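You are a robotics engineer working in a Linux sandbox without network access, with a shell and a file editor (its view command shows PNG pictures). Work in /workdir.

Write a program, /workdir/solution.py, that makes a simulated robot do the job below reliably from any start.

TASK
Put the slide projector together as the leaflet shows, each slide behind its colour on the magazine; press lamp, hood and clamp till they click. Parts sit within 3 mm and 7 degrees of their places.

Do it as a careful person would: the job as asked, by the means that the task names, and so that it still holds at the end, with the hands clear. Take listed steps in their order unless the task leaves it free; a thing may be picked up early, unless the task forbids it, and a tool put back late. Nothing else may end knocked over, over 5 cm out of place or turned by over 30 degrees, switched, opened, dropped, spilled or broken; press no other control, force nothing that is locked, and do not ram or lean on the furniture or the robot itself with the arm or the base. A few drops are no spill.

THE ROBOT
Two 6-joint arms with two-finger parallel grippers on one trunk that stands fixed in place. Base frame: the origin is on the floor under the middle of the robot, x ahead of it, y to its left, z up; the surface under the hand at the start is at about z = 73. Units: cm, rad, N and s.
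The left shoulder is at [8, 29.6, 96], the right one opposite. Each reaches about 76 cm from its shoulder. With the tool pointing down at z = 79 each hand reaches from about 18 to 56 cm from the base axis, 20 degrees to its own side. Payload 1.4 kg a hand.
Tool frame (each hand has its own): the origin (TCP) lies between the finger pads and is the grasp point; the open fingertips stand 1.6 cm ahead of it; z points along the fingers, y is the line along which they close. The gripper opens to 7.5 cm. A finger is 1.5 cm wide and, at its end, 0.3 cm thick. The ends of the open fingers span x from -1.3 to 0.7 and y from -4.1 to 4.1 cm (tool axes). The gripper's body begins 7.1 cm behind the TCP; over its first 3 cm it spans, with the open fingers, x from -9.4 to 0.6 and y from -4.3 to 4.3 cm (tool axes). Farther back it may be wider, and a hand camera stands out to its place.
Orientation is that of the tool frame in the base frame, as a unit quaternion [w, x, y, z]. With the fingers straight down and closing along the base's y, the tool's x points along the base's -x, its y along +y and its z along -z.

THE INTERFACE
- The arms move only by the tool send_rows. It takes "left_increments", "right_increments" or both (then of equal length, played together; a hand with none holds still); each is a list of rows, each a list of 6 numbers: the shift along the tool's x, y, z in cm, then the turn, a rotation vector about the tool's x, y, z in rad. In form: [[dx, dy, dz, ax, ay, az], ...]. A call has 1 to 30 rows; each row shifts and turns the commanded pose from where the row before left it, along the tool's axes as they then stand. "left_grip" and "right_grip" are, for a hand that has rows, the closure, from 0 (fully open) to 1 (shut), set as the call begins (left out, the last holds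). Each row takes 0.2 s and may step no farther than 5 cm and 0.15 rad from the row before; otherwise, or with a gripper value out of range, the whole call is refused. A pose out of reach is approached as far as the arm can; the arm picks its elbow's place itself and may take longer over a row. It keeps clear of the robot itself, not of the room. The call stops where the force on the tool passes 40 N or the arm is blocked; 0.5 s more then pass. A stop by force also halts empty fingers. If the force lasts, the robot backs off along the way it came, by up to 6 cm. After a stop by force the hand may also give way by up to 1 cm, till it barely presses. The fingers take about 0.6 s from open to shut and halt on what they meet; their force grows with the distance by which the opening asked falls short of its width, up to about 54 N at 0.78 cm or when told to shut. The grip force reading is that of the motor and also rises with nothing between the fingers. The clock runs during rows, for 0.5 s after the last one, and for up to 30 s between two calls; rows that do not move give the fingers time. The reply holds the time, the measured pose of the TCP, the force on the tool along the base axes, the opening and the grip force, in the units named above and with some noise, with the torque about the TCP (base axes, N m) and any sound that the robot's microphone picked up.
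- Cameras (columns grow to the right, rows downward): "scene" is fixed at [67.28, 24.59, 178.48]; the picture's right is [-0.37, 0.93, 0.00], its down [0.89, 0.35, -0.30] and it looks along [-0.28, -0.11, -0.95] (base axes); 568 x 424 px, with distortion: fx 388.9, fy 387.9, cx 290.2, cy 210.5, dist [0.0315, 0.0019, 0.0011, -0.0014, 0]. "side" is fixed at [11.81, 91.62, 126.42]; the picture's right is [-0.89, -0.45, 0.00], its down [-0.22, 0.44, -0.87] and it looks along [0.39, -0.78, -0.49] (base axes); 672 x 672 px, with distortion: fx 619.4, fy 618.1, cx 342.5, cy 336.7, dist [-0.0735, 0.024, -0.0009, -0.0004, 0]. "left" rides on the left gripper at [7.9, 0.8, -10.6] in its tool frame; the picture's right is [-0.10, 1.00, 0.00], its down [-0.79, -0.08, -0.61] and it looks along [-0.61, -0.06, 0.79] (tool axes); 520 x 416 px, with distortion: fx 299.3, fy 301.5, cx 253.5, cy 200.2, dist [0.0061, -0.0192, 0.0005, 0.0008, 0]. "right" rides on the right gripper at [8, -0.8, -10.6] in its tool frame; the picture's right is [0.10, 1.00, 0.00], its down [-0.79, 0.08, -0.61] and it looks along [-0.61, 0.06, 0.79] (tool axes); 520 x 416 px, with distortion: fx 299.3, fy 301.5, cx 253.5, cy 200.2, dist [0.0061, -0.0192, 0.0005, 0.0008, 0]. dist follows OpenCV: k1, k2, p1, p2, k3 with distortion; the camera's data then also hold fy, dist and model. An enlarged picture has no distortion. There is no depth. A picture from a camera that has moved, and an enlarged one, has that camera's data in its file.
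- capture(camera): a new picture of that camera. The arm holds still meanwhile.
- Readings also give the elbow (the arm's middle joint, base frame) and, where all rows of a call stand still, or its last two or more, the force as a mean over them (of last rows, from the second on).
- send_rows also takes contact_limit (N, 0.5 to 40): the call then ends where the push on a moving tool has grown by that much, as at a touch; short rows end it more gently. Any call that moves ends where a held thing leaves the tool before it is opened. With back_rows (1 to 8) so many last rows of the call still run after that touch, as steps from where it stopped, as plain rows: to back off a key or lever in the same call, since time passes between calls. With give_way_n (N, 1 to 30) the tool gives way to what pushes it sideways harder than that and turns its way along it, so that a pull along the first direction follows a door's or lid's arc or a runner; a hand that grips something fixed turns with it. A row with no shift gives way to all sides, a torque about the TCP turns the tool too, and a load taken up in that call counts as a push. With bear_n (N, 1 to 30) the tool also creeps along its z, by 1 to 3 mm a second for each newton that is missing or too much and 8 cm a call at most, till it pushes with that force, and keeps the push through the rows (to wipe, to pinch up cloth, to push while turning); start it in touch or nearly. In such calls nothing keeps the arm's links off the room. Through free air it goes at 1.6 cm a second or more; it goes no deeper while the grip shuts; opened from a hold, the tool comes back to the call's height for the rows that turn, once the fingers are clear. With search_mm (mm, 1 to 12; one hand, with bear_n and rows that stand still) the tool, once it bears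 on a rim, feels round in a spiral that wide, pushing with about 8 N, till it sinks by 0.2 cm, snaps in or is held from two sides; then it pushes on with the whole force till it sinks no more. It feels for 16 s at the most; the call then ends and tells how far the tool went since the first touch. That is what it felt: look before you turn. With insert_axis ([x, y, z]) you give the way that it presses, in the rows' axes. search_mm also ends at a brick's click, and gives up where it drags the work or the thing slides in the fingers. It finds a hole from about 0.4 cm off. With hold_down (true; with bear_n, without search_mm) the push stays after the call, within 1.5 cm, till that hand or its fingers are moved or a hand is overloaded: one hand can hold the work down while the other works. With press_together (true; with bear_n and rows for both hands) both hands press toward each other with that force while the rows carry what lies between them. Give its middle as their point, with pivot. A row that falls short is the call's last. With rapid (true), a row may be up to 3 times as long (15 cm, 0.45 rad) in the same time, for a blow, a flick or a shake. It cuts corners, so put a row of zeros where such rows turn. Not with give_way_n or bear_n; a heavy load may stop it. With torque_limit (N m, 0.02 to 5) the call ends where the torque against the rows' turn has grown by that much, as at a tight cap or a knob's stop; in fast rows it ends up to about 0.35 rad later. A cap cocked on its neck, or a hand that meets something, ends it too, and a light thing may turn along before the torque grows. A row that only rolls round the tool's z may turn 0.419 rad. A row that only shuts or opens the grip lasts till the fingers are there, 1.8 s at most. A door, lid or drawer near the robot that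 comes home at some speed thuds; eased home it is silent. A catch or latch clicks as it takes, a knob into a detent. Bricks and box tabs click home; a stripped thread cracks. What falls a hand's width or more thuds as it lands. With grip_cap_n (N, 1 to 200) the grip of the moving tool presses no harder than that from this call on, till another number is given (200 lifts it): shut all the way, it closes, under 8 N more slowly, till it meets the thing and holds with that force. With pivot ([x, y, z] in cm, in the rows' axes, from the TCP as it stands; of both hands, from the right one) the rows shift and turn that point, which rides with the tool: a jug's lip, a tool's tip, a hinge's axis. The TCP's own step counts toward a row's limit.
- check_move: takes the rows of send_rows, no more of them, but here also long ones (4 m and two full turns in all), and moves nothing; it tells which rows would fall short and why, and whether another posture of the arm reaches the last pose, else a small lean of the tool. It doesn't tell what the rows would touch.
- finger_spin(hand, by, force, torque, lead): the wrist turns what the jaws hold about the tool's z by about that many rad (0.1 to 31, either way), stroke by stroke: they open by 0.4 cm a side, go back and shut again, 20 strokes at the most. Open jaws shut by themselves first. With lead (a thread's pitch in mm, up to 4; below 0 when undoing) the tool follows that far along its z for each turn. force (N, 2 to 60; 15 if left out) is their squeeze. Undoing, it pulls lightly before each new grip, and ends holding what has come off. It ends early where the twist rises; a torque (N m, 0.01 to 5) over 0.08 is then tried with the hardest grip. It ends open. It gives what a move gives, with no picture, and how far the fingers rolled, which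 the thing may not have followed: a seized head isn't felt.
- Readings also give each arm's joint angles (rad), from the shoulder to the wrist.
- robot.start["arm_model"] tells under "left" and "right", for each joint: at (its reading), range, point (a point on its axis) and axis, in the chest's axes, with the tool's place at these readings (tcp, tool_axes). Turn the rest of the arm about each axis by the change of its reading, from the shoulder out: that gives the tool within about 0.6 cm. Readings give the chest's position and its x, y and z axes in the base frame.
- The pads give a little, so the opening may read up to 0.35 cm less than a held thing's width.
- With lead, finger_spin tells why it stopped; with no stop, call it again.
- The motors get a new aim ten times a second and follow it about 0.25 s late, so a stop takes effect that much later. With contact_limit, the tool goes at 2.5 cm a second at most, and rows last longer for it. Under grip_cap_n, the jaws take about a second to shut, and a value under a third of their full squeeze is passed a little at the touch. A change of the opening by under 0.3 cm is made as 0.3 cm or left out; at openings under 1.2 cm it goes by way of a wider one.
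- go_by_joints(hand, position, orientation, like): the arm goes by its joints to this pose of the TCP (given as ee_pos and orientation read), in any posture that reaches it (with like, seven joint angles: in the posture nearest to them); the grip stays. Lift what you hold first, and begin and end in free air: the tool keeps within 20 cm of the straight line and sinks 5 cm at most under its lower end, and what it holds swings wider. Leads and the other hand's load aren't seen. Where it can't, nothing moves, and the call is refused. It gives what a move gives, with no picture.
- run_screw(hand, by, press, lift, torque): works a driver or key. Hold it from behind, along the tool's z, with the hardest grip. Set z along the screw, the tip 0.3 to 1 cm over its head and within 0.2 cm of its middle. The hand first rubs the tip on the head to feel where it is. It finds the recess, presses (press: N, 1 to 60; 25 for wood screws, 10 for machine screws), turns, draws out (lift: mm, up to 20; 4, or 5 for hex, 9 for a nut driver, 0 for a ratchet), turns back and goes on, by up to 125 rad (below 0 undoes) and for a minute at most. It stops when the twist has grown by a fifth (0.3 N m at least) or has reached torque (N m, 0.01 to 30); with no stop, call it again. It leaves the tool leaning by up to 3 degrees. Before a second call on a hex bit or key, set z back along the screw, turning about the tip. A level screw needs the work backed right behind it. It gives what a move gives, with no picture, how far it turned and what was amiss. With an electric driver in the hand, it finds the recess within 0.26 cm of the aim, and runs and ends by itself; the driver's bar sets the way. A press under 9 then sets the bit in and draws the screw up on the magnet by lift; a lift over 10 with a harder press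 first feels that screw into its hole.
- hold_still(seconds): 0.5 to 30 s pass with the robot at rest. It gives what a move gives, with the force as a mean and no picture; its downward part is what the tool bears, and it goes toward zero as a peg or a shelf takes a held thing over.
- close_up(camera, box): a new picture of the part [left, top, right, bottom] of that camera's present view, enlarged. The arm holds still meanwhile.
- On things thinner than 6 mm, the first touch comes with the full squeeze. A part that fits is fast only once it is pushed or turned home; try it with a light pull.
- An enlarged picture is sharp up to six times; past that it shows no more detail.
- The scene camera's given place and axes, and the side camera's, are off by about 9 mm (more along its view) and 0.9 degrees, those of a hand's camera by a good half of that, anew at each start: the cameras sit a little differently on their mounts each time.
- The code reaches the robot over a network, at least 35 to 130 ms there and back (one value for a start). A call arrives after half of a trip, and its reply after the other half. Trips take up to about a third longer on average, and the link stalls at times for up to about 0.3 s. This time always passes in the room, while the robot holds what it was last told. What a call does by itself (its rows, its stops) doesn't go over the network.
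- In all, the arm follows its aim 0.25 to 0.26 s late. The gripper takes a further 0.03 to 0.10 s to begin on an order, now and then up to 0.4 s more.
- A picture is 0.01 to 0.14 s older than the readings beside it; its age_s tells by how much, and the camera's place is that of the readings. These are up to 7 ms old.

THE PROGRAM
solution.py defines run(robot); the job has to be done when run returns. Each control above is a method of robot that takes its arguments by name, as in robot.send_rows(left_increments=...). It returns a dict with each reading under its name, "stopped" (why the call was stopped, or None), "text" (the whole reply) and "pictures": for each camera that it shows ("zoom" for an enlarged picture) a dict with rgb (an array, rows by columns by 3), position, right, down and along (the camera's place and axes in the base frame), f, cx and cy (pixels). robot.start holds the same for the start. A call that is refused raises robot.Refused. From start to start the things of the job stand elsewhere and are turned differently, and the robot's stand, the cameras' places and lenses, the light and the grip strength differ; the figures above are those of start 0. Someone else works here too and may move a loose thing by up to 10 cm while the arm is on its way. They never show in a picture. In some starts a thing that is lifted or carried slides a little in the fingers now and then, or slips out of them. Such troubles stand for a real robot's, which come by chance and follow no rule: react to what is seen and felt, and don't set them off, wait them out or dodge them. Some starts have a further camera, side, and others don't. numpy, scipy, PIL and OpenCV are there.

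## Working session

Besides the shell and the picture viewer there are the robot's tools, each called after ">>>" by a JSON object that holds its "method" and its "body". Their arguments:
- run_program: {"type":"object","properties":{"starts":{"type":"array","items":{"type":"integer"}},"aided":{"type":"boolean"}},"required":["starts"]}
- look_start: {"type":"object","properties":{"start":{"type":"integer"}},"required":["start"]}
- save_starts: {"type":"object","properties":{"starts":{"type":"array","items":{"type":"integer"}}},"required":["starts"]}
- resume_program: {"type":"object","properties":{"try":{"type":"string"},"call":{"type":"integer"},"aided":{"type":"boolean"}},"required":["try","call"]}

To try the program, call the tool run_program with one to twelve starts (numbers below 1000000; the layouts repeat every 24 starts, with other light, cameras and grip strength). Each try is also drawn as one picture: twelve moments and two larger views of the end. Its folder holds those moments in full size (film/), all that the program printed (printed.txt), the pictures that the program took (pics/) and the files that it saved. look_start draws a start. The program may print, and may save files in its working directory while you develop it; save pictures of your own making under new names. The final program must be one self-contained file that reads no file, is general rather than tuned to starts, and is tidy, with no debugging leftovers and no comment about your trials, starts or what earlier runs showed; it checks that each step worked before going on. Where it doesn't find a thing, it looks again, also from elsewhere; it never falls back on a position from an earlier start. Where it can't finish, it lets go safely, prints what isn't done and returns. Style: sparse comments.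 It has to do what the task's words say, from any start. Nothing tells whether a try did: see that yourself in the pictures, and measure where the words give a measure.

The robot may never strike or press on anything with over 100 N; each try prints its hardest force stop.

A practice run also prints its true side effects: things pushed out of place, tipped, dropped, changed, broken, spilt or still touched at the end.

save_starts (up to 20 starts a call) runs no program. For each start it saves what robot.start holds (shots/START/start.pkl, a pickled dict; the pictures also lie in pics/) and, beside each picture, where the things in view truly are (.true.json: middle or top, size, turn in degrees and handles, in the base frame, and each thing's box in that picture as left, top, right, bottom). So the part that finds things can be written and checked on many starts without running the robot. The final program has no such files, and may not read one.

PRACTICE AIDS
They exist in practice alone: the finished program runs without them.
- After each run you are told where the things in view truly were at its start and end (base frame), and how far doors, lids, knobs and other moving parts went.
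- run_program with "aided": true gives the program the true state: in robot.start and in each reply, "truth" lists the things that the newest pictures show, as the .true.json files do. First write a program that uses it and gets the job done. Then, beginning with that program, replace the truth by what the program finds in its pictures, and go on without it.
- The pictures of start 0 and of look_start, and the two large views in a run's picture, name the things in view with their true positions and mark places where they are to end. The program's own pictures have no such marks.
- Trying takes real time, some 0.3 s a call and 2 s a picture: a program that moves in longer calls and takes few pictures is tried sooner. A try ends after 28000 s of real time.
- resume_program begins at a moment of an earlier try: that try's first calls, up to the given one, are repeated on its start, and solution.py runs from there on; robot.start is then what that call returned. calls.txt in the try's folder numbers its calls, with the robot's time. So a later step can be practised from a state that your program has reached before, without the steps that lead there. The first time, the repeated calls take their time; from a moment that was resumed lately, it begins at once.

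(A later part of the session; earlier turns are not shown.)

```bash
cd /workdir && ls && wc -l src/*.py && cat build.sh
```

```text
all24.sh
b1.py
b2.py
b3.py
ba.py
brief.sh
build.py
build.sh
cams.pkl
chk.py
col.py
d1.py
d2.py
d3.py
d4.py
d5.py
dev.py
e1.py
e2.py
e3.py
e4.py
e5.py
e6.py
e7.py
e9.py
ed.py
exp_head.py
fk1.py
fk2.py
last.py
layout.txt
lib.py
m_clamp.py
m_fing.py
m_hood.py
m_lamp.py
m_parts.py
m_proj.py
m_tray.py
m_win.py
maps.py
mb.py
mont.py
ok.py
ov.py
p.py
p1.py
p2.py
parts1.pkl
pics
plan_turnpush.py
proj1.pkl
r1.py
replay.py
resume.py
runs
sheet.py
sheet2.py
shots
solution.py
solution_056.py
src
src_039
src_040
src_041
src_042
src_049
src_052
src_053
src_054
src_055
src_061
src_v1
start0
stockov.py
t1.py
t10.py
t11.py
t12.py
t13.py
t14.py
t15.py
t16.py
t17.py
t18.py
t19.py
t2.py
t20.py
t21.py
t22.py
t23.py
t24.py
t25.py
t26.py
t27.py
t28.py
t29.py
t3.py
t30.py
t31.py
t32.py
t33.py
t34.py
t35.py
t36.py
t37.py
t38.py
t39.py
t4.py
t40.py
t41.py
t42.py
t43.py
t44.py
t45.py
t46.py
t47.py
t48.py
t49.py
t5.py
t50.py
t51.py
t52.py
t53.py
t54.py
t55.py
t56.py
t57.py
t58.py
t59.py
t6.py
t60.py
t61.py
t62.py
t63.py
t64.py
t65.py
t66.py
t67.py
t68.py
t69.py
t7.py
t70.py
t71.py
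t72.py
t73.py
t74.py
t75.py
t76.py
t77.py
t78.py
t79.py
t8.py
t80.py
t81.py
t82.py
t83.py
t84.py
t85.py
t86.py
t87.py
t88.py
t89.py
t9.py
t90.py
t91.py
tr.sh
tt.sh
v
vstate.py
x.py
zoomov.py
   348 src/act.py
   117 src/debug.py
    74 src/exp_base.py
   157 src/find.py
   545 src/job.py
   124 src/kin.py
   135 src/models.py
   148 src/models_param.py
   565 src/plan.py
   255 src/see.py
   158 src/shape.py
   439 src/world.py
  3065 total
#!/bin/bash
# build.sh [dev|final] [extra file]
cd /workdir
cat src/kin.py src/shape.py src/models.py src/see.py src/find.py src/world.py src/plan.py src/act.py src/job.py > build.py
[ "$1" != final ] && cat src/debug.py $2 >> build.py
python -c "import ast;ast.parse(open('/workdir/build.py').read())" && cp build.py solution.py && wc -l solution.py
```

```bash
cd /workdir && cat src/plan.py
```

```text
DOWN = np.diag([-1.0, 1, -1])


def hand_points():
    """Points on the hand: place at zero opening, the side of the finger they move with, and the room they need."""
    out = []
    for z in [*np.arange(1.55, -3, -0.38), *np.arange(-3.5, -7, -0.9)]:
        back, thick = np.interp(-z, [-1.55, 5.3], [-0.6, -9.4]), np.interp(-z, [-1.55, 1.1, 5.3], [0.3, 0.8, 2.4])
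        for x in np.linspace(0.7, back, int((0.7 - back) / (0.4 if z > -3 else 1.0)) + 2):
            room = 0.13 + 0.06 * max(-z, 0)
            out += [(x, s * y, z, s, room) for s in SIGNS for y in (max(-0.03 * z, 0), thick)]
    out += [(x, y, z, 0, 0.7) for x in np.linspace(-9.4, 0.7, 6) for y in np.linspace(-4.3, 4.3, 6) for z in (-7.1, -9)]
    out += [(x - 4.4, y, z, 0, 0.9) for z, r in ((-11, 3.2), (-13.5, 3.2), (-16, 4), (-18.5, 4.2), (-21, 4.2), (-25, 4)) for x, y in circle(r, n=10)]
    out += [(x, 0, -12.4, 0, 1.2) for x in (0, 2, 4, 6)] + [(-9.3, y, -11, 0, 0.7) for y in (-1.6, 1.6)]
    out += [(8.7 + x, y, -12.1 + z, 0, 0.6) for x, z in circle(1.5, n=4) for y in (-1.8, 0, 1.8)]
    out = np.array(out)
    out = out[bunched(out[:, :3] + np.outer(out[:, 3], 9 * EY))]
    return out[:, :3], out[:, 3], out[:, 4]


HAND, FINGER_SIDE, ROOM = hand_points()
PAD = (FINGER_SIDE != 0) & (np.abs(HAND[:, 1]) < 0.06) & (HAND[:, 2] > -1.5)
HULL = HAND[ConvexHull(HAND).vertices]
TIPS = np.array([(x, y, 1.5) for x in (-0.3, 0.5) for y in (-0.1, 0.1)])
TIGHT, SWAY = 0.5 * ROOM - 0.05, 0.02 * np.maximum(-HAND[:, 2], 0)


def hand_at(opening):
    return HAND + np.outer(FINGER_SIDE * opening / 2, EY)


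def clearance(T, points, room, scene, limit=0.3):
    """For each pose, the least distance from the table and from the things that its points keep beyond their room; exact up to limit."""
    T, fill = np.float32(T).reshape(-1, 4, 4), np.minimum(np.arange(-(-len(points) // BUNCH) * BUNCH), len(points) - 1).reshape(-1, BUNCH)
    points, room = np.float32(points)[fill], np.broadcast_to(np.float32(room), len(points))[fill]
    middle = (points.min(1) + points.max(1)) / 2
    size = (np.linalg.norm(points - middle[:, None], axis=2) + room).max(1) + limit
    centres, least = middle @ T[:, :3, :3].transpose(0, 2, 1) + T[:, None, :3, 3], np.full(len(T), limit, np.float32)
    i, j = np.nonzero(centres[..., 2] < TOP + size)
    np.minimum.at(least, i, ((points[j] @ T[i, 2, :3, None])[..., 0] + T[i, 2, 3:] - TOP - room[j]).min(1))
    i, j = np.nonzero((centres[..., 2] < TOP + 14 + size) & (least > -1)[:, None])
    low, high = (centres[i, j] - size[j, None]).T.copy(), (centres[i, j] + size[j, None]).T.copy()
    for model, pose in scene:
        corners = apply(pose, model.corners)
        k = np.flatnonzero(np.all([(high[n] > corners[:, n].min()) & (low[n] < corners[:, n].max()) for n in range(3)], 0))
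        if len(k):
            gaps = model.distance(apply(inv(pose), centres[i[k], j[k]]))
            k = k[(gaps < size[j[k]] + 0.1) & (least[i[k]] > -0.1)]
            local = np.float32(inv(pose)) @ T[i[k]]
            P = points[j[k]] @ local[:, :3, :3].transpose(0, 2, 1) + local[:, None, :3, 3]
            np.minimum.at(least, i[k], (model.distance(P) - room[j[k]]).min(1))
    return least


def raised(T, way):
    out = T.copy()
    out[..., :3, 3] += way
    return out


def leaning(yaw, tilt=0.0):
    """Fingers pointing down, then leant toward a heading, with the camera behind them."""
    return rot(EZ, yaw) @ rot(EY, -tilt) @ DOWN


def heading(arm, point):
    x, y = (point - arm.kin.base)[:2]
    return np.arctan2(y, x)


def reach_to(arm, point):
    return np.linalg.norm((point - arm.kin.base)[..., :2], axis=-1)


def on_tips(point, yaws, tilts, rolls):
    """Tool poses whose shut fingertips rest on a point."""
    turns = [leaning(yaw, tilt) @ rot(EZ, roll) for yaw, tilt, roll in product(yaws, np.radians(tilts), np.radians(rolls))]
    return np.array([frame(R, point - R @ np.average(TIPS, 0, np.exp(-TIPS @ R[2] / 0.1))) for R in turns])


def way_out(T):
    """The direction in which open fingers leave a part: between straight up and straight back."""
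    y, z = T[..., :3, 1], T[..., :3, 2]
    return unit(EZ - y * y[..., 2:] - z)


class Grasps:
    """The ways of holding one kind of part: tool poses in the part's frame, with width and cost."""

    def __init__(self, poses, widths, costs):
        self.poses, self.widths, self.costs = map(np.array, (poses, widths, costs))

    @classmethod
    def around(cls, model, families):
        """Each family is a closing axis, a width, points on the part, spots on the pads that meet them, and a cost."""
        poses, widths, costs = [], [], []
        for axis, width, anchors, spots, cost in families:
            first = np.cross(axis, EZ if abs(axis[2]) < 0.5 else EX)
            zs = [rot(axis, a) @ first for a in np.radians(np.arange(0, 360, 7.5))]
            R = np.array([np.column_stack([np.cross(s * axis, z), s * axis, z]) for z in zs for s in SIGNS])
            for x, z, least, dearer in spots:
                T = np.array([frame(r, anchor - r @ [x, 0, z]) for anchor in anchors for r in R])
                gaps = model.distance(hand_at(width + 0.3) @ T[:, :3, :3].transpose(0, 2, 1) + T[:, None, :3, 3])
                touch = np.minimum(*[(gaps[:, PAD & (FINGER_SIDE == s)] < 0.28).sum(1) for s in SIGNS])
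                good = ((gaps - np.where(FINGER_SIDE, 0.05, ROOM)).min(1) > 0) & (touch >= least)
                lever = np.linalg.norm(np.cross(T[:, :3, 3] + z * T[:, :3, 2] - model.centre, axis)[:, :2], axis=1)
                poses.append(T[good])
                widths.append(np.full(good.sum(), width))
                costs.append((cost + dearer + 2.0 / np.maximum(touch, 1) + 0.04 * lever)[good])
        return cls(*map(np.concatenate, (poses, widths, costs)))


FULL, TIP = [(-0.2, 0.75, 5, 0)], [(0.05, 1.1, 3, 0.4)]


def plate_grasps(thickness, inset, edge_cost, bite=0.15):
    ring = [(0, y, z) for y in (-inset, 0, inset) for z in (-inset, 0, inset) if y or z]
    along, spots = (-1.6, -0.8, 0, 0.8, 1.6), FULL + TIP + [(x, 1.55 - bite, 1, 0.6) for x in (0.7 - bite, bite - 0.6)]
    return [(EX, thickness, ring, FULL, 0), (EY, 5.0, [(0, 0, v) for v in along], spots, edge_cost), (EZ, 5.0, [(0, v, 0) for v in along], spots, edge_cost)]


def spins(axis, count):
    return [turn(axis, 2 * np.pi * k / count) for k in range(count)]


FAMILIES = {
    'lamp': [(EY, 2.2, [(0, 0, z) for z in (2.6, 3.2, 3.8, 4.5)], FULL + TIP, 0), (EZ, 6.0, [(0, 0, 3.0)], FULL + TIP, 1.0)],
    'mirror': plate_grasps(0.6, 1.6, 0.6), 'filter': plate_grasps(0.4, 1.6, 0.6), 'condenser': plate_grasps(0.78, 2.0, 0),
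    **{c: plate_grasps(0.3, 1.65, 1.5, 0.07) for c in LABELS},
    'hood': [(EY, 2.9, [(x, 0, z) for x in (-4.1, -3, -1.8, -0.5, 1, 2.2) for z in (7.7, 8.05)], FULL + TIP, 0),
             (EZ, 6.8, [(s * 5.7, t * 2.8, 3.4) for s in SIGNS for t in SIGNS], FULL, 0.5), (EX, 0.25, [(-6.475, y, 1.2) for y in (-1.2, 1.2)], FULL, 1),
             (EY, 0.25, [(x, s * 3.565, 1.2) for x in (-3, 0, 3) for s in SIGNS], FULL, 0.5)],
    'lens': [(EY, 3.82, [(x, 0, 0) for x in (-1.6, -1, -0.5, 0, 0.4)], FULL + TIP, 0), (EY, 4.36, [(2.7, 0, 0)], FULL + TIP, 0.7),
             (EY, 4.3, [(3.3, 0, 0), (-3.2, 0, 0)], FULL + TIP, 1.5)],
    'clamp': [(EY, 5.26, [(x, 0, z) for x in (-0.6, 0, 0.6) for z in (0.9, 1.6, 2.3, 3.0)], FULL, 0),
              *[(EY, 0.68, [(x, s * 2.29, z) for x in (-0.6, 0.6) for z in (0.9, 1.7)], FULL + TIP, 1) for s in SIGNS],
              (EZ, 0.63, [(x, y, 3.365) for x in (-0.6, 0.6) for y in (-1, 0, 1)], FULL + TIP, 1),
              (EZ, 3.68, [(x, s * 2.29, 1.84) for x in (-0.5, 0.5) for s in SIGNS], FULL, 1),
              (EX, 2.4, [(0, y, 3.1) for y in (-2.15, 0, 2.15)], FULL + TIP, 0.5)],
    'magazine': [(EY, 5.67, [(x, 0, 1.7) for x in (-4, -2, 0, 2, 4)], FULL, 0), (EX, 0.32, [(-5.5, y, 1.8) for y in (-0.6, 0.6)], FULL, 1.5),
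                 (EY, 5.67, [(x, 0, 0.9) for x in (0, 2, 4)], FULL, 0.5), (EZ, 2.6, [(x, s * 2.0, 1.3) for x in (0.75, 3.75) for s in SIGNS], FULL, 0.5),
                 *[(EY, 0.9, [(x, s * 2.38, 1.6) for x in (-2.25, -0.75, 0.75, 2.25)], FULL, 0.7) for s in SIGNS]],
    'projector': [(EX, 0.8, [(GATE_X, AXIS_Y + y, 8.7) for y in (-2.4, -1.2, 0, 1.2, 2.4)], FULL, 0),
                  (EY, 6.4, [(GATE_X, AXIS_Y, 6.2)], FULL, 1.5), (EY, 6.4, [(GATE_X, AXIS_Y, 8.2)], FULL, 2.0)]}
SQUARE = [a @ b for a in spins(EX, 4) for b in spins(EZ, 2)]
ALIKE = {'lamp': spins(EZ, 36), 'lens': spins(EX, 36), 'mirror': spins(EX, 4), 'filter': SQUARE, 'condenser': SQUARE, 'clamp': spins(EZ, 2),
         'hood': [np.eye(4)], 'magazine': [np.eye(4)], **{c: [a @ b for a in spins(EX, 2) for b in spins(EZ, 2)] for c in LABELS}}
ROUND = {'lamp': EZ, 'lens': EX}
ENDS = {'lamp': [(0, 0, 0.8), (0, 0, 5.2)], 'lens': [(-3.1, 0, 0), (3.1, 0, 0)], 'hood': [(-3.3, 0, 0), (1.45, 0, 0)]}
STANDS = {'lamp': [turn(EY, np.pi / 2)], 'lens': [np.eye(4)], 'hood': spins(EY, 4), 'magazine': spins(EY, 4)[::3],
          'condenser': [*spins(EX, 4), *spins(EY, 4)[1::2]], 'clamp': spins(EY, 4), **{c: spins(EY, 4)[1::2] for c in ('mirror', 'filter', *LABELS)}}
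HOLDERS = [(tray, (x, HOLDER_Y, BOARD + 2.5), half, 1.9) for tray, slots in (('optics tray', OPTICS_HOLDERS), ('slide tray', SLIDE_HOLDERS)) for x, half in slots]
HOLDERS += [('projector', (x, AXIS_Y, AXIS_Z), half, 2.5) for x, half in SLOTS.values()]
PICK_GAP, DROP_GAP, BACK_OFF, REGRASP = 0.45, 0.28, 5.0, 2.5


@lru_cache(None)
def grasps_of(kind):
    return Grasps.around(MODELS[kind], FAMILIES[kind])


def ease(arm, T, lift):
    """The cost of working at tool poses: infinite out of reach, least upright and well within it."""
    q, spare, free = arm.solve(T)
    cost = np.full(len(T), np.inf)
    k = np.flatnonzero((spare > 0.5) & (free > 0.06))
    for way in (lift * EZ, BACK_OFF * way_out(T[k])) if len(k) else ():
        _, more_spare, more_free = arm.solve(raised(T[k], way))
        spare[k], free[k] = np.minimum(spare[k], more_spare + 0.3), np.minimum(free[k], more_free + 0.02)
    tips = T[:, :2, 3:] + T[:, :2, :3] @ np.array([arm.kin.wrist, (10, 0, -12), (0, 0, 1.5)]).T - arm.kin.base[:2, None]
    k = (spare > 0.5) & (free > 0.06) & (tips[:, 0, 0] > 8) & (np.linalg.norm(tips, axis=1) > [15, 13, 16]).all(1)
    cost[k] = (np.maximum(1.2 - spare / 3, 0) ** 2 + np.maximum(1 - free / 0.25, 0) ** 2 + 2.0 * (1 + T[:, 2, 2]) ** 2 + 0.5 * (1 + T[:, 2, 2]))[k]
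    return cost


class Station:
    """Like poses of a part at one place, with the cost of each grasp there, by arm, in the best of them."""

    def __init__(self, kind, poses, gaps=PICK_GAP, extra=0.0, holder=None, stops=(1.0,), skews=0.0):
        self.model, self.poses, self.holder, self.stops = MODELS[kind], np.array(poses), holder, stops
        self.gaps, self.skews, self.extra = *[np.broadcast_to(x, len(poses)) for x in (gaps, skews)], np.c_[extra]

    def estimate(self, arms, grasps):
        """Costs by arm, pose and grasp, with nothing in the way but the table."""
        T = (self.poses[:, None] @ grasps.poses).reshape(-1, 4, 4)
        cost, k = np.full((len(arms), len(T)), np.inf), np.flatnonzero(T[:, 2, 2] < -0.3)
        k = k[(T[k, 2, :3] @ HULL.T).min(1) + T[k, 2, 3] > TOP - 0.15]
        cost[:, k] = [ease(arm, T[k], max(self.stops[0] + 1, 3)) for arm in arms] if len(k) else 0
        return cost.reshape(len(arms), len(self.poses), -1) + self.extra

    def rate(self, arms, scene, grasps, itself=(), first_room=ROOM):
        """Costs among the things; the first grasp, if it is the present hold, may be granted less room."""
        T = (self.poses[:, None] @ grasps.poses).reshape(-1, 4, 4)
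        opening = np.minimum(grasps.widths + 2 * self.gaps[:, None], 7.5).ravel()
        cost, shut = self.estimate(arms, grasps).reshape(len(arms), -1), np.tile(grasps.widths, len(self.poses))
        first = (np.arange(len(T)) % len(grasps.poses) == 0) & (first_room is not ROOM)
        groups = lambda widths: [(width, room, np.flatnonzero(which & (widths == width) & np.isfinite(cost).any(0)))
                                 for which, room in ((first, first_room), (~first, ROOM)) for width in np.unique(widths[which])]
        for width, room, k in groups(shut):
            cost[:, k[clearance(raised(T[k], 0.2 * EZ), hand_at(width), room - 0.03, scene) <= 0]] = np.inf
        for width, room, k in groups(opening):
            least = NEAR
            for back, up in ((0, 0.2), (1.2, 0), (2.8, 0), (BACK_OFF, 0), (0, 2.5)):
                least = np.minimum(least, clearance(raised(T[k], back * way_out(T[k]) + up * EZ), hand_at(width), room, [*scene, *itself * (up < 1)]))
                cost[:, k[least <= 0]] = np.inf
                k, least = k[least > 0], least[least > 0]
            cost[:, k] += 0.8 * np.maximum(1 - np.minimum(least, clearance(raised(T[k], 0.2 * EZ), hand_at(width), room + SWAY, scene)) / 0.3, 0)
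        cost = cost.reshape(len(arms), len(self.poses), -1)
        self.grasps, self.cost, self.best = grasps, cost.min(1), cost.argmin(1)
        return self

    def tool(self, a, g):
        k = self.best[a, g]
        return self.poses[k] @ self.grasps.poses[g], min(self.grasps.widths[g] + 2 * self.gaps[k], 7.5)


def lying(thing):
    """The pose of a thing; a round one is spun so that its y axis is level."""
    T, axis = thing.pose, ROUND.get(thing.kind)
    level = np.cross(EZ, T[:3, :3] @ axis) if axis is not None else np.zeros(3)
    return T @ frame(Rot.align_vectors([axis, unit(level) @ T[:3, :3]], [axis, EY])[0].as_matrix()) if np.linalg.norm(level) > 0.3 else T


def twists(kind):
    return [turn(ROUND[kind], a) for a in np.radians([0, 25, -25, 180, 155, 205])] if kind in ROUND else [np.eye(4)]


def swung(thing, angle):
    """The poses of a thing turned on the spot, about its middle or about an end."""
    pivots = apply(thing.pose, [thing.model.centre, *ENDS.get(thing.kind, ())])
    return [shift(P) @ turn(EZ, angle) @ shift(-P) @ lying(thing) @ S for P in pivots for S in twists(thing.kind)]


def askew(thing, poses, skews):
    """The cost, by pose and grasp, of turning a part with the closing fingers."""
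    grasps, up = grasps_of(thing.kind).poses, thing.pose[2, :3]
    cost = 0.6 * np.linalg.norm((poses[:, None] - lying(thing)) @ grasps @ [0, 0, 0.7, 1], axis=-1)
    if thing.kind == 'hood':
        # A slanting finger rides up over the handle unless it lies deep against a corner.
        tips, sink = grasps[:, :3] @ [0, 0, 1.55, 1], grasps[:, :3, 2] @ -up
        ahead = grasps[:, :3, 2] + np.outer(sink, up)
        cornered = (thing.model.distance(tips - 1.7 * unit(ahead)) > 0) & (thing.model.distance(tips + 0.8 * up) < 0)
        cost += 6 * (np.outer(np.abs(np.sin(skews)), np.linalg.norm(ahead, axis=1)) > 1.1 * sink) * ~cornered
    return cost * (skews != 0)[:, None]


def start_station(world, thing, rough):
    """Where a part is taken; if rough, also with the fingers barely open, or askew so that they turn it as they close."""
    poses = [lying(thing) @ S for S in (ALIKE[thing.kind] if thing.kind in ROUND else [np.eye(4)])]
< truncated lines 252-344 >
...]]
    for first, second in product(stands, [*stands, *ends]):
        cost = first + second + grasps.costs
        order = np.argsort(cost)[:np.isfinite(cost).sum()]
        wanted.append(order[np.unique(turns[order], return_index=True)[1]])
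    return np.unique(np.concatenate(wanted))


def connect(world, thing, start, goal, scene, first_room=ROOM):
    """The first move of the cheapest way between two rated stations, with up to three rests in between."""
    arms, grasps = world.arms, start.grasps
    taking, leaving = start.cost + grasps.costs, goal.cost + grasps.costs
    a, g = cheapest(taking + goal.cost)
    direct = Move(a, g, start, goal, taking[a, g] + goal.cost[a, g])
    if direct.cost <= taking.min() + leaving.min() + REGRASP:
        return direct
    stations = rests(world, thing, scene)
    if not stations:
        return direct
    wanted = shortlist(grasps, stations, [*start.cost, *goal.cost])
    some = Grasps(grasps.poses[wanted], grasps.widths[wanted], grasps.costs[wanted])
    cost, rated = np.float32([s.estimate(arms, some).min(1) for s in stations]), set()
    retaking = cost.copy()
    while True:
        holding, waiting = [leaving[:, wanted]], []
        for _ in range(3):
            waiting.append((retaking + holding[-1]).min((1, 2)) + REGRASP)
            holding.append((cost + waiting[-1][:, None, None]).min(0) + some.costs)
        level, a, g = cheapest(total := np.array(holding[1:]) + start.cost[:, wanted])
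        if total.min() >= direct.cost - 0.2:
            return direct
        path = [(cost[:, a, g] + waiting[level]).argmin()]
        for n in range(level, 0, -1):
            path.append((cost[(slice(None), *cheapest(retaking[path[-1]] + holding[n]))] + waiting[n - 1]).argmin())
        if rated.issuperset(path):
            return Move(a, wanted[g], start, stations[path[0]].rate(arms, scene, grasps, (), first_room), total.min())
        for k in set(path) - rated:
            cost[k] = stations[k].rate(arms, scene, some, (), first_room).cost
            retaking[k] = stations[k].rate(arms, scene, some, [(thing.model, stations[k].poses[0])]).cost
            rated.add(k)


def perches(thing, scene):
    """Spots near the corners of a part's top that fingertips can bear on."""
    steps, eye = np.arange(-thing.model.radius, thing.model.radius, 0.15), thing.centre + 500 * EZ
    rays = unit(lift(np.array(list(product(steps, steps))), -500))
    depth, which = [x.reshape(len(steps), -1) for x in cast(eye, rays, [(thing.model, thing.pose), *scene])[:2]]
    margin = 0.15 * cv2.distanceTransform(np.uint8((which == 0) & (np.hypot(*np.gradient(depth, 0.15)) < 0.3)), cv2.DIST_L2, 3).ravel()
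    tops, spots = (eye + rays * depth.reshape(-1, 1))[margin > min(0.7 * margin.max(), 0.9)], [thing.centre]
    for _ in range(min(len(tops), 4)):
        spots.append(tops[np.linalg.norm((tops[:, None] - spots)[..., :2], axis=2).min(1).argmax()])
    return spots[1:]


def trailing(thing, spot, way, swings):
    """How a spot on a part and the part itself move, centimetre by centimetre, when the spot is led along."""
    spots, poses = [spot], [thing.pose]
    for _ in range(10):
        lever = (spots[-1] - apply(poses[-1], thing.model.centre)) * [1, 1, 0]
        angle = swings * np.cross(lever, way)[2] / (lever @ lever + 0.4 * thing.model.radius ** 2)
        poses.append(shift(spots[-1] + way) @ turn(EZ, angle) @ shift(-spots[-1]) @ poses[-1])
        spots.append(spots[-1] + way)
    return np.array(spots) - spot, np.array(poses)


def strokes(thing, arm, scene):
    """Ways to move a part without taking it: tool poses, opening, downward force, and the paths of the tool and of the part."""
    model, R, ways = thing.model, thing.pose[:3, :3], lift(circle(1, n=18), 0)
    halves, bottom = model.high.max(0) - model.centre, apply(thing.pose, model.points)[:, 2].min()
    yaws, tilts, rolls = heading(arm, thing.centre) + np.radians(np.arange(-45, 46, 15)), range(0, 76, 5), range(-90, 91, 30)
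    if thing.kind in ROUND and abs((axis := R @ ROUND[thing.kind])[2]) < 0.5:
        # What can roll is drawn lengthwise with the fingers astride it, or rolled by them.
        top, radius = thing.centre + 0.7 * halves.min() * EZ, halves.min()
        for yaw, along in product(yaws, (-0.7, 0, 0.7)):
            if abs(square := axis @ (ahead := rot(EZ, yaw) @ EX)) > 0.75:
                P = top + along * halves.max() * axis
                yield on_tips(P, [yaw], tilts, [0]), 1.3 * radius / abs(square), 3.5, [trailing(thing, P, way, 0) for way in ways]
            elif not along:
                way = unit((square * axis - ahead) * [1, 1, 0])
                yield on_tips(top - 0.8 * radius * way, [yaw], tilts, [0]), 0.0, 2.5, [trailing(thing, top, way, 0)]
        return
    # Drawn by its top, a part tips unless it reaches well ahead of the fingers.
    for P in perches(thing, scene) if thing.kind != 'hood' else ():
        ahead = (P + ways * 0.9 * (P[2] - bottom) - thing.centre) * [1, 1, 0] @ R
        yield on_tips(P, yaws[2:5], tilts, rolls), 0.0, 5.5, [trailing(thing, P, way, 0.3) for way in ways[(np.abs(ahead) < halves).all(1)]]
    level = np.argsort(np.abs(R[2]))[:2]
    for (i, j), s, t in product((level, level[::-1]), SIGNS, SIGNS):
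        P, way = thing.centre + s * halves[i] * R[:, i] + t * (halves[j] - 1.2) * R[:, j], unit(-s * R[:, i] * [1, 1, 0])
        P[2] -= max(thing.centre[2] - bottom - 2.8, 0)
        if P[2] - bottom > 1 and model.distance(apply(inv(thing.pose), P[None]))[0] < 0.2:
            offsets, poses = trailing(thing, P, way, 0.3)
            yield on_tips(P - 1.5 * way, yaws[1:6], tilts, rolls), 0.0, 0.0, [(np.vstack([0 * way, offsets[1:n] + 1.3 * way]), poses[:n]) for n in (5, 7, 9, 11)]


def hardship(world, thing, scene):
    """How hard a part is to take: by its distance, by the posture, and by how far askew the fingers would be."""
    angles, grasps = np.radians(np.arange(-60, 61, 12)), grasps_of(thing.kind)
    poses = [shift(thing.centre) @ turn(EZ, a) @ shift(-thing.centre) @ lying(thing) for a in angles]
    there = Station(thing.kind, poses, extra=1.5 * (angles != 0) + 7 * np.abs(angles)).rate(world.arms, scene, grasps)
    return min((there.cost + grasps.costs).min(), 12) + max(min(reach_to(arm, thing.centre) for arm in world.arms) - 50, 0) / 5


def plan_stroke(world, thing, needed):
    """How to push or draw a part to where it is easier to take; unless that is needed, only for a clear gain."""
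    scene, skin, choices = world.scene([thing]), apply(thing.pose, thing.model.skin(0.8)), []
    skin = apply(inv(thing.pose), np.maximum(skin, [-np.inf, -np.inf, np.quantile(world.level(skin), 0.9) + 0.5]))
    for a, arm in enumerate(world.arms):
        for T, opening, force, paths in strokes(thing, arm, scene):
            hand, cost = hand_at(opening), ease(arm, T, 1.5)
            cost[clearance(raised(T, bool(force) * EZ), hand, 0.35 + 4 * SWAY, [(thing.model, thing.pose)]) <= 0] = np.inf
            T, cost = T[np.isfinite(cost)], cost[np.isfinite(cost)]
            for offsets, poses in paths if len(T) else ():
                room, tools = clearance(poses, skin, 0, scene), np.array([raised(T, way) for way in offsets])
                free = np.array([r > room[0] - 0.1 and inside(world, P[:3, 3]) > thing.model.radius + 2 for r, P in zip(room, poses)])
                free &= [reach_to(arm, thing.centre + way) <= max(reach_to(arm, thing.centre), 55) for way in offsets]
                clear = np.minimum(clearance(tools, hand, TIGHT, scene), np.minimum(*arm.solve(tools.reshape(-1, 4, 4))[1:]) - 0.03) > 0
                lengths = np.cumprod(free[:, None] & clear.reshape(len(poses), -1), 0).sum(0) - 1
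                slant = 0 if force else np.linalg.norm(T[:, :3, 2] - unit(offsets[-1]), axis=1)
                if (n := lengths[k := np.argmax(lengths - 0.5 * cost - 1.5 * slant)]) > 1:
                    start, end = Station(thing.kind, [thing.pose], 0), Thing(thing.name, poses[n])
                    start.grasps, start.best = Grasps([inv(thing.pose) @ T[k]], [opening], [0]), np.zeros((2, 1), int)
                    unsure = 0.015 * force * (T[k, 2, 3] - TOP) + 0.5 * abs(offsets[n] @ thing.pose[:3, :3] @ ROUND.get(thing.kind, np.zeros(3)))
                    choices.append(Stroke(a, start, end, 0.1 * cost[k] + unsure, offsets[:n + 1], force))
    choices = sorted(choices, key=lambda stroke: stroke.cost + reach_to(world.arms[stroke.a], stroke.second.centre) / 12 + bool(stroke.force))[:50]
    for stroke in choices:
        stroke.cost += hardship(world, stroke.second, scene)
    best = min(choices, key=lambda stroke: stroke.cost, default=None)
    return best if best and best.cost < hardship(world, thing, scene) + (1 if needed else -1) else None


def plan_pick(world, thing, goal, bias, shoves=0):
    """How to take a part on its way to a goal, or to shift it first; bias gives extra costs by arm and grasp."""
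    arms, scene, grasps = world.arms, world.scene([thing]), grasps_of(thing.kind)
    goal.rate(arms, scene, grasps)
    for rough in (False, True):
        start = start_station(world, thing, rough).rate(arms, scene, grasps, [(thing.model, thing.pose)])
        start.cost += bias
        move = connect(world, thing, start, goal, scene)
        if move.cost < 11:
            break
    a, g = (move.a, move.g) if np.isfinite(move.cost) else cheapest(start.cost)
    awkward = start.cost[a, g] + 3 * abs(start.skews[start.best[a, g]]) > (3 + 0.4 * shoves ** 2 if np.isfinite(move.cost) else 1)
    return (awkward and thing.parent is None and np.isfinite(goal.cost.min()) and plan_stroke(world, thing, np.isinf(move.cost))) or move


def in_hand(world, thing, more=None):
    """A station that allows only the present hold, which comes first among its grasps."""
    arm, start = thing.parent, Station(thing.kind, [thing.pose])
    parts = [Grasps([inv(thing.local)], [arm.width], [0]), *([more] if more else [])]
    start.grasps = Grasps(*[np.concatenate([getattr(g, k) for g in parts]) for k in ('poses', 'widths', 'costs')])
    start.cost = np.full((2, len(start.grasps.poses)), np.inf)
    start.cost[world.arms.index(arm), 0] = 0
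    return start


def plan_rest(world, thing):
    """The easiest place to put a held part down."""
    a, start, scene = world.arms.index(thing.parent), in_hand(world, thing), world.scene([thing])
    moves = [Move(a, 0, start, s, s.rate(world.arms, scene, start.grasps, (), TIGHT - 0.1).cost[a, 0]) for s in rests(world, thing, scene)]
    return min(moves, key=lambda move: move.cost, default=Move(a, 0, start, start, np.inf))


def plan_place(world, thing, goal, firm):
    """Where to take a part as it now lies in the hand; straight to the goal only if the hold is firm."""
    start, scene = in_hand(world, thing, grasps_of(thing.kind)), world.scene([thing])
    goal.rate(world.arms, scene, start.grasps, (), TIGHT).cost[:, 0] += 0 if firm else np.inf
    move = connect(world, thing, start, goal, scene, TIGHT)
    return move if np.isfinite(move.cost) else plan_rest(world, thing)


# Where the hands work on the projector: the line along which they close, their points, and their most lean.
WORK = {'filter': (EX, [(-11, AXIS_Y, 9), (-0.6, AXIS_Y, 9)], 40), 'hood': (EY, [(HOOD_X, AXIS_Y, 12), (HOOD_X, AXIS_Y, 17)], 24),
        'clamp': (EY, [(CRADLE_X, AXIS_Y, 8), (CRADLE_X, AXIS_Y, 10)], 40), 'magazine': (EY, [(*WELL, 6)], 32),
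        'red': (EX, [(-3.5, WELL[1], 9), (5.5, WELL[1], 9)], 40)}


def pulls(world, done):
    """Free ways along the table for the projector, in the order of how well they bring it within reach."""
    projector = world['projector']
    steps = np.array([(-x, y, 0) for x in np.arange(0, 22.0) for y in np.arange(-10, 11, 2.0)])
    along = lambda ways: raised(np.tile(projector.pose, (len(ways), 1, 1)), ways)
    cost = 0.05 * np.linalg.norm(steps, axis=1) + 0.7 * steps.any(1)
    for name in set(WORK) - set(done):
        axis, points, most = WORK[name]
        turns = [rot(axis, a) @ rot(EZ, np.pi * (k + axis[0] / 2)) @ DOWN for a in np.radians(np.arange(-most, most + 1, 8)) for k in (0, 1)]
        T = along(steps)[:, None, None] @ np.array([[frame(R, P) for P in points] for R in turns])
        strains = np.array([ease(arm, T.reshape(-1, 4, 4), 3).reshape(T.shape[:3]).max(2).min(1) for arm in world.arms])
        strains[np.argmax([np.linalg.norm(arm.kin.base - world.things.get(name, projector).centre) for arm in world.arms])] += 1.2
        cost += np.minimum(strains.min(0), 4)
    corners, scene = rectangle(-13.2, 13.2, -8.5, 8.5), world.scene([projector, *world.riders(projector)])
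    rim = np.vstack([lift(np.linspace(a, b, 36), z) for a, b in zip(corners, np.roll(corners, 1, 0)) for z in (1.6, 3.4)])
    rooms = np.array([clearance(along(s * steps), rim, 0, [(model, raised(T, EZ)) for model, T in scene], 1.5) for s in np.linspace(0, 1, 20)])
    overhang = np.array([-min(inside(world, P + step) for P in apply(projector.pose, lift(corners, 0))) for step in steps])
    for k in np.argsort(cost + steps.any(1) * (0.8 * (1.5 - rooms[5:].min(0)) + 0.3 * np.maximum(overhang + 0.5, 0))):
        if not steps[k].any() or (rooms[:, k].min() > min(rooms[0, k], 0.55) - 0.12 and rooms[5:, k].min() > 0.05 and overhang[k] < 3):
            yield steps[k]


def plan_pull(world, done, hardness):
    """The best way for the projector of those that leave the next part easy enough to fit; none if it is best left alone."""
    projector, steps, costs = world['projector'], [], []
    for step in pulls(world, done):
        new = len(steps) < 20 and all(np.linalg.norm(step - other) > 1.9 for other in steps)
        if not step.any() or (new and np.isfinite(plan_haul(world, step, 0).cost)):
            home, projector.local = projector.local, raised(projector.local, step)
            cost, projector.local = hardness(), home
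            steps.append(step)
            costs.append(cost + 0.15 * len(costs))
            if cost < (9 if step.any() and len(steps) > 1 else np.inf):
                break
    step = steps[np.argmin(costs)]
    return step if step.any() and np.isfinite(min(costs)) else None


def plan_haul(world, step, bias):
    """How to hold the projector for a pull, away from the edge that the fingers could creep off."""
    projector, grasps = world['projector'], grasps_of('projector')
    start = Station('projector', [projector.pose]).rate(world.arms, world.scene([projector]), grasps, [(projector.model, projector.pose)])
    end = Station('projector', [raised(projector.pose, step)]).rate(world.arms, world.scene([projector, *world.riders(projector)]), grasps)
    ahead = (grasps.poses[:, 1, 3] + 0.75 * grasps.poses[:, 1, 2] - AXIS_Y) * (projector.pose[:3, 1] @ unit(step))
    cost = start.cost + end.cost + grasps.costs + bias + 0.15 * np.maximum(ahead + 0.5, 0) ** 2
    return Move(*cheapest(cost), start, end, cost.min())
```

```bash
cd /workdir && sed -n 245,348p src/plan.py
```

```text
        cost += 6 * (np.outer(np.abs(np.sin(skews)), np.linalg.norm(ahead, axis=1)) > 1.1 * sink) * ~cornered
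    return cost * (skews != 0)[:, None]


def start_station(world, thing, rough):
    """Where a part is taken; if rough, also with the fingers barely open, or askew so that they turn it as they close."""
    poses = [lying(thing) @ S for S in (ALIKE[thing.kind] if thing.kind in ROUND else [np.eye(4)])]
    # Fingers that close along a slope roll a round part away, all the more if it can roll off an edge.
    falls = lambda y: thing.parent is None and world.level(thing.centre + thing.model.radius * np.sign(y[2]) * y) < world.level(thing.centre)
    slopes = [(2.5 + 15 * falls(T[:3, 1])) * T[2, 1] ** 2 * (thing.kind in ROUND) for T in poses]
    ways = [(T, room, slope + extra, 0) for T, slope in zip(poses, slopes) for room, extra in [(PICK_GAP, 0), (0.24, 1)][:1 + rough]]
    if rough and thing.parent is None:
        ways += [(T, 0.5 + 3 * a, 1.5 + 4 * a * a, s * a) for a in np.radians([12, 24, 36, 48]) for s in SIGNS for T in swung(thing, s * a)]
    poses, gaps, extra, skews = map(np.array, zip(*ways))
    return Station(thing.kind, poses, gaps, extra[:, None] + askew(thing, poses, skews), skews=skews)


def resting(model, R, P):
    return frame(R, P - [*(R @ model.centre)[:2], (model.points @ R[2]).min()])


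def inside(world, P):
    """How far a point lies within the table's edge."""
    return cv2.pointPolygonTest(np.float32(world.outline[:, :2]), (float(P[0]), float(P[1])), True)


def free_spots(world, thing, scene):
    """Level places, well inside the table or a tray, that are far from everything and handy for one arm or for both."""
    size = np.sort(thing.model.high.max(0) - thing.model.centre)[1]
    ring = np.column_stack([circle(size + 0.3, n=8), np.zeros(8)])
    spots = [(x, y, level) for x in np.arange(27, 70, 2.0) for y in np.arange(-58, 74, 2.0) for level in [world.level([x, y, TOP])]
             if inside(world, (x, y)) > size + 3 and (world.level(ring + [x, y, TOP]) == level).all()]
    T, room = np.array([shift(p) for p in spots]), np.zeros(len(spots))
    for radius in [0.4 * size, *(size + np.arange(0, 8))]:
        points = np.array([(x, y, z + 0.25 * max(radius - size, 0)) for x, y in circle(radius, n=int(4 * radius) + 4) for z in (0.7, 2.5)])
        free = clearance(T, points, 0.55, scene) > 0
        T, room = (T[free], room[free]) if radius <= size + 0.1 else (T, room + free * (room >= radius - size - 1.1))
    spots, chosen = T[:, :3, 3], []
    reaches = [reach_to(arm, spots) for arm in world.arms]
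    for reach, count in zip([*reaches, np.maximum(*reaches)], (8, 16, 19)):
        for P in spots[np.argsort(np.maximum(reach - 50, 0) ** 2 / 25 + np.maximum(34 - reach, 0) + 0.08 * np.linalg.norm(spots - thing.centre, axis=1) - room)]:
            if len(chosen) < count and all(np.linalg.norm(P - Q) > 5 for Q in chosen):
                chosen.append(P)
    return chosen


def rests(world, thing, scene):
    """Stations at which a part can be put down to be taken anew."""
    kind, model, skin, out = thing.kind, thing.model, thing.model.skin(0.8), []
    for P in free_spots(world, thing, scene):
        poses = np.array([resting(model, (heading @ S)[:3, :3], P) for S in STANDS[kind] for heading in spins(EZ, 18)])
        room = clearance(raised(poses, 1.0 * EZ), skin, 0.8, scene)
        far = 0.015 * np.linalg.norm(P - thing.centre) + 1.0 * (P[2] > TOP + BOARD + 1)
        for T in poses[room > 0]:
            if (world.level(apply(T, 0.3 * model.centre + 0.7 * model.corners)) == P[2]).all():
                out.append(Station(kind, [T @ S for S in twists(kind)], extra=far + 2 * (kind in ('hood', 'magazine') and T[2, 2] < 0.9)))
    for name, place, half, stop in HOLDERS:
        if name in world.things and kind in PLATES and 0.06 < half - model.high[0, 0] < 0.2:
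            T = world[name].pose @ shift(place)
            if clearance(raised(T, 1.0 * EZ), skin, 0.5, world.scene([thing, world[name]]))[0] > 0:
                out += [Station(kind, [T @ S], DROP_GAP, 0.5 + (name == 'projector'), world[name], (stop,)) for S in SQUARE]
    return out


class Move:
    """One pick and place: the arm, the grasp, the two stations and the cost of all that is still to do."""

    def __init__(self, a, g, first, second, cost):
        self.a, self.g, self.first, self.second, self.cost = a, g, first, second, cost


class Stroke(Move):
    """A move in which the fingertips, bearing down with some force or none, lead a part along a way."""

    def __init__(self, a, first, end, cost, way, force):
        super().__init__(a, 0, first, end, cost)
        self.way, self.force = way, force


def cheapest(cost):
    return np.unravel_index(cost.argmin(), cost.shape)


def footing(station, grasps):
    """How well each grasp suits a way of resting, by the room that it leaves to the ground and to the holder."""
    T, pose, holder = station.poses[:, None] @ grasps.poses, station.poses[0], station.holder
    room = (T[..., 2, :3] @ HULL.T).min(-1) + T[..., 2, 3] - apply(pose, station.model.points)[:, 2].min()
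    free = (room > -0.05) & (T[..., 2, 2] < -0.3)
    for width in np.unique(grasps.widths) if holder else ():
        k = free & (grasps.widths == width)
        free[k] = clearance(raised(T[k], 0.2 * EZ), hand_at(width), ROOM, [(holder.model, holder.pose)]) > 0
    return np.where(free, 3 * np.maximum(0.3 - room, 0), np.inf).min(0)


def shortlist(grasps, stations, ends):
    """For each turn of the tool, the grasps that best suit a way of resting together with another one or with an end."""
    ways = {(*s.poses[0][2, :3].round(1), bool(s.holder)): s for s in stations[::-1]}.values()
    stands = [footing(s, grasps) for s in ways]
    turns = np.unique(np.column_stack([grasps.poses[:, :3, 1:3].reshape(-1, 6), grasps.widths]).round(2) + 0.0, axis=0, return_inverse=True)[1].ravel()
    wanted = [[0]]
    for first, second in product(stands, [*stands, *ends]):
        cost = first + second + grasps.costs
        order = np.argsort(cost)[:np.isfinite(cost).sum()]
        wanted.append(order[np.unique(turns[order], return_index=True)[1]])
```

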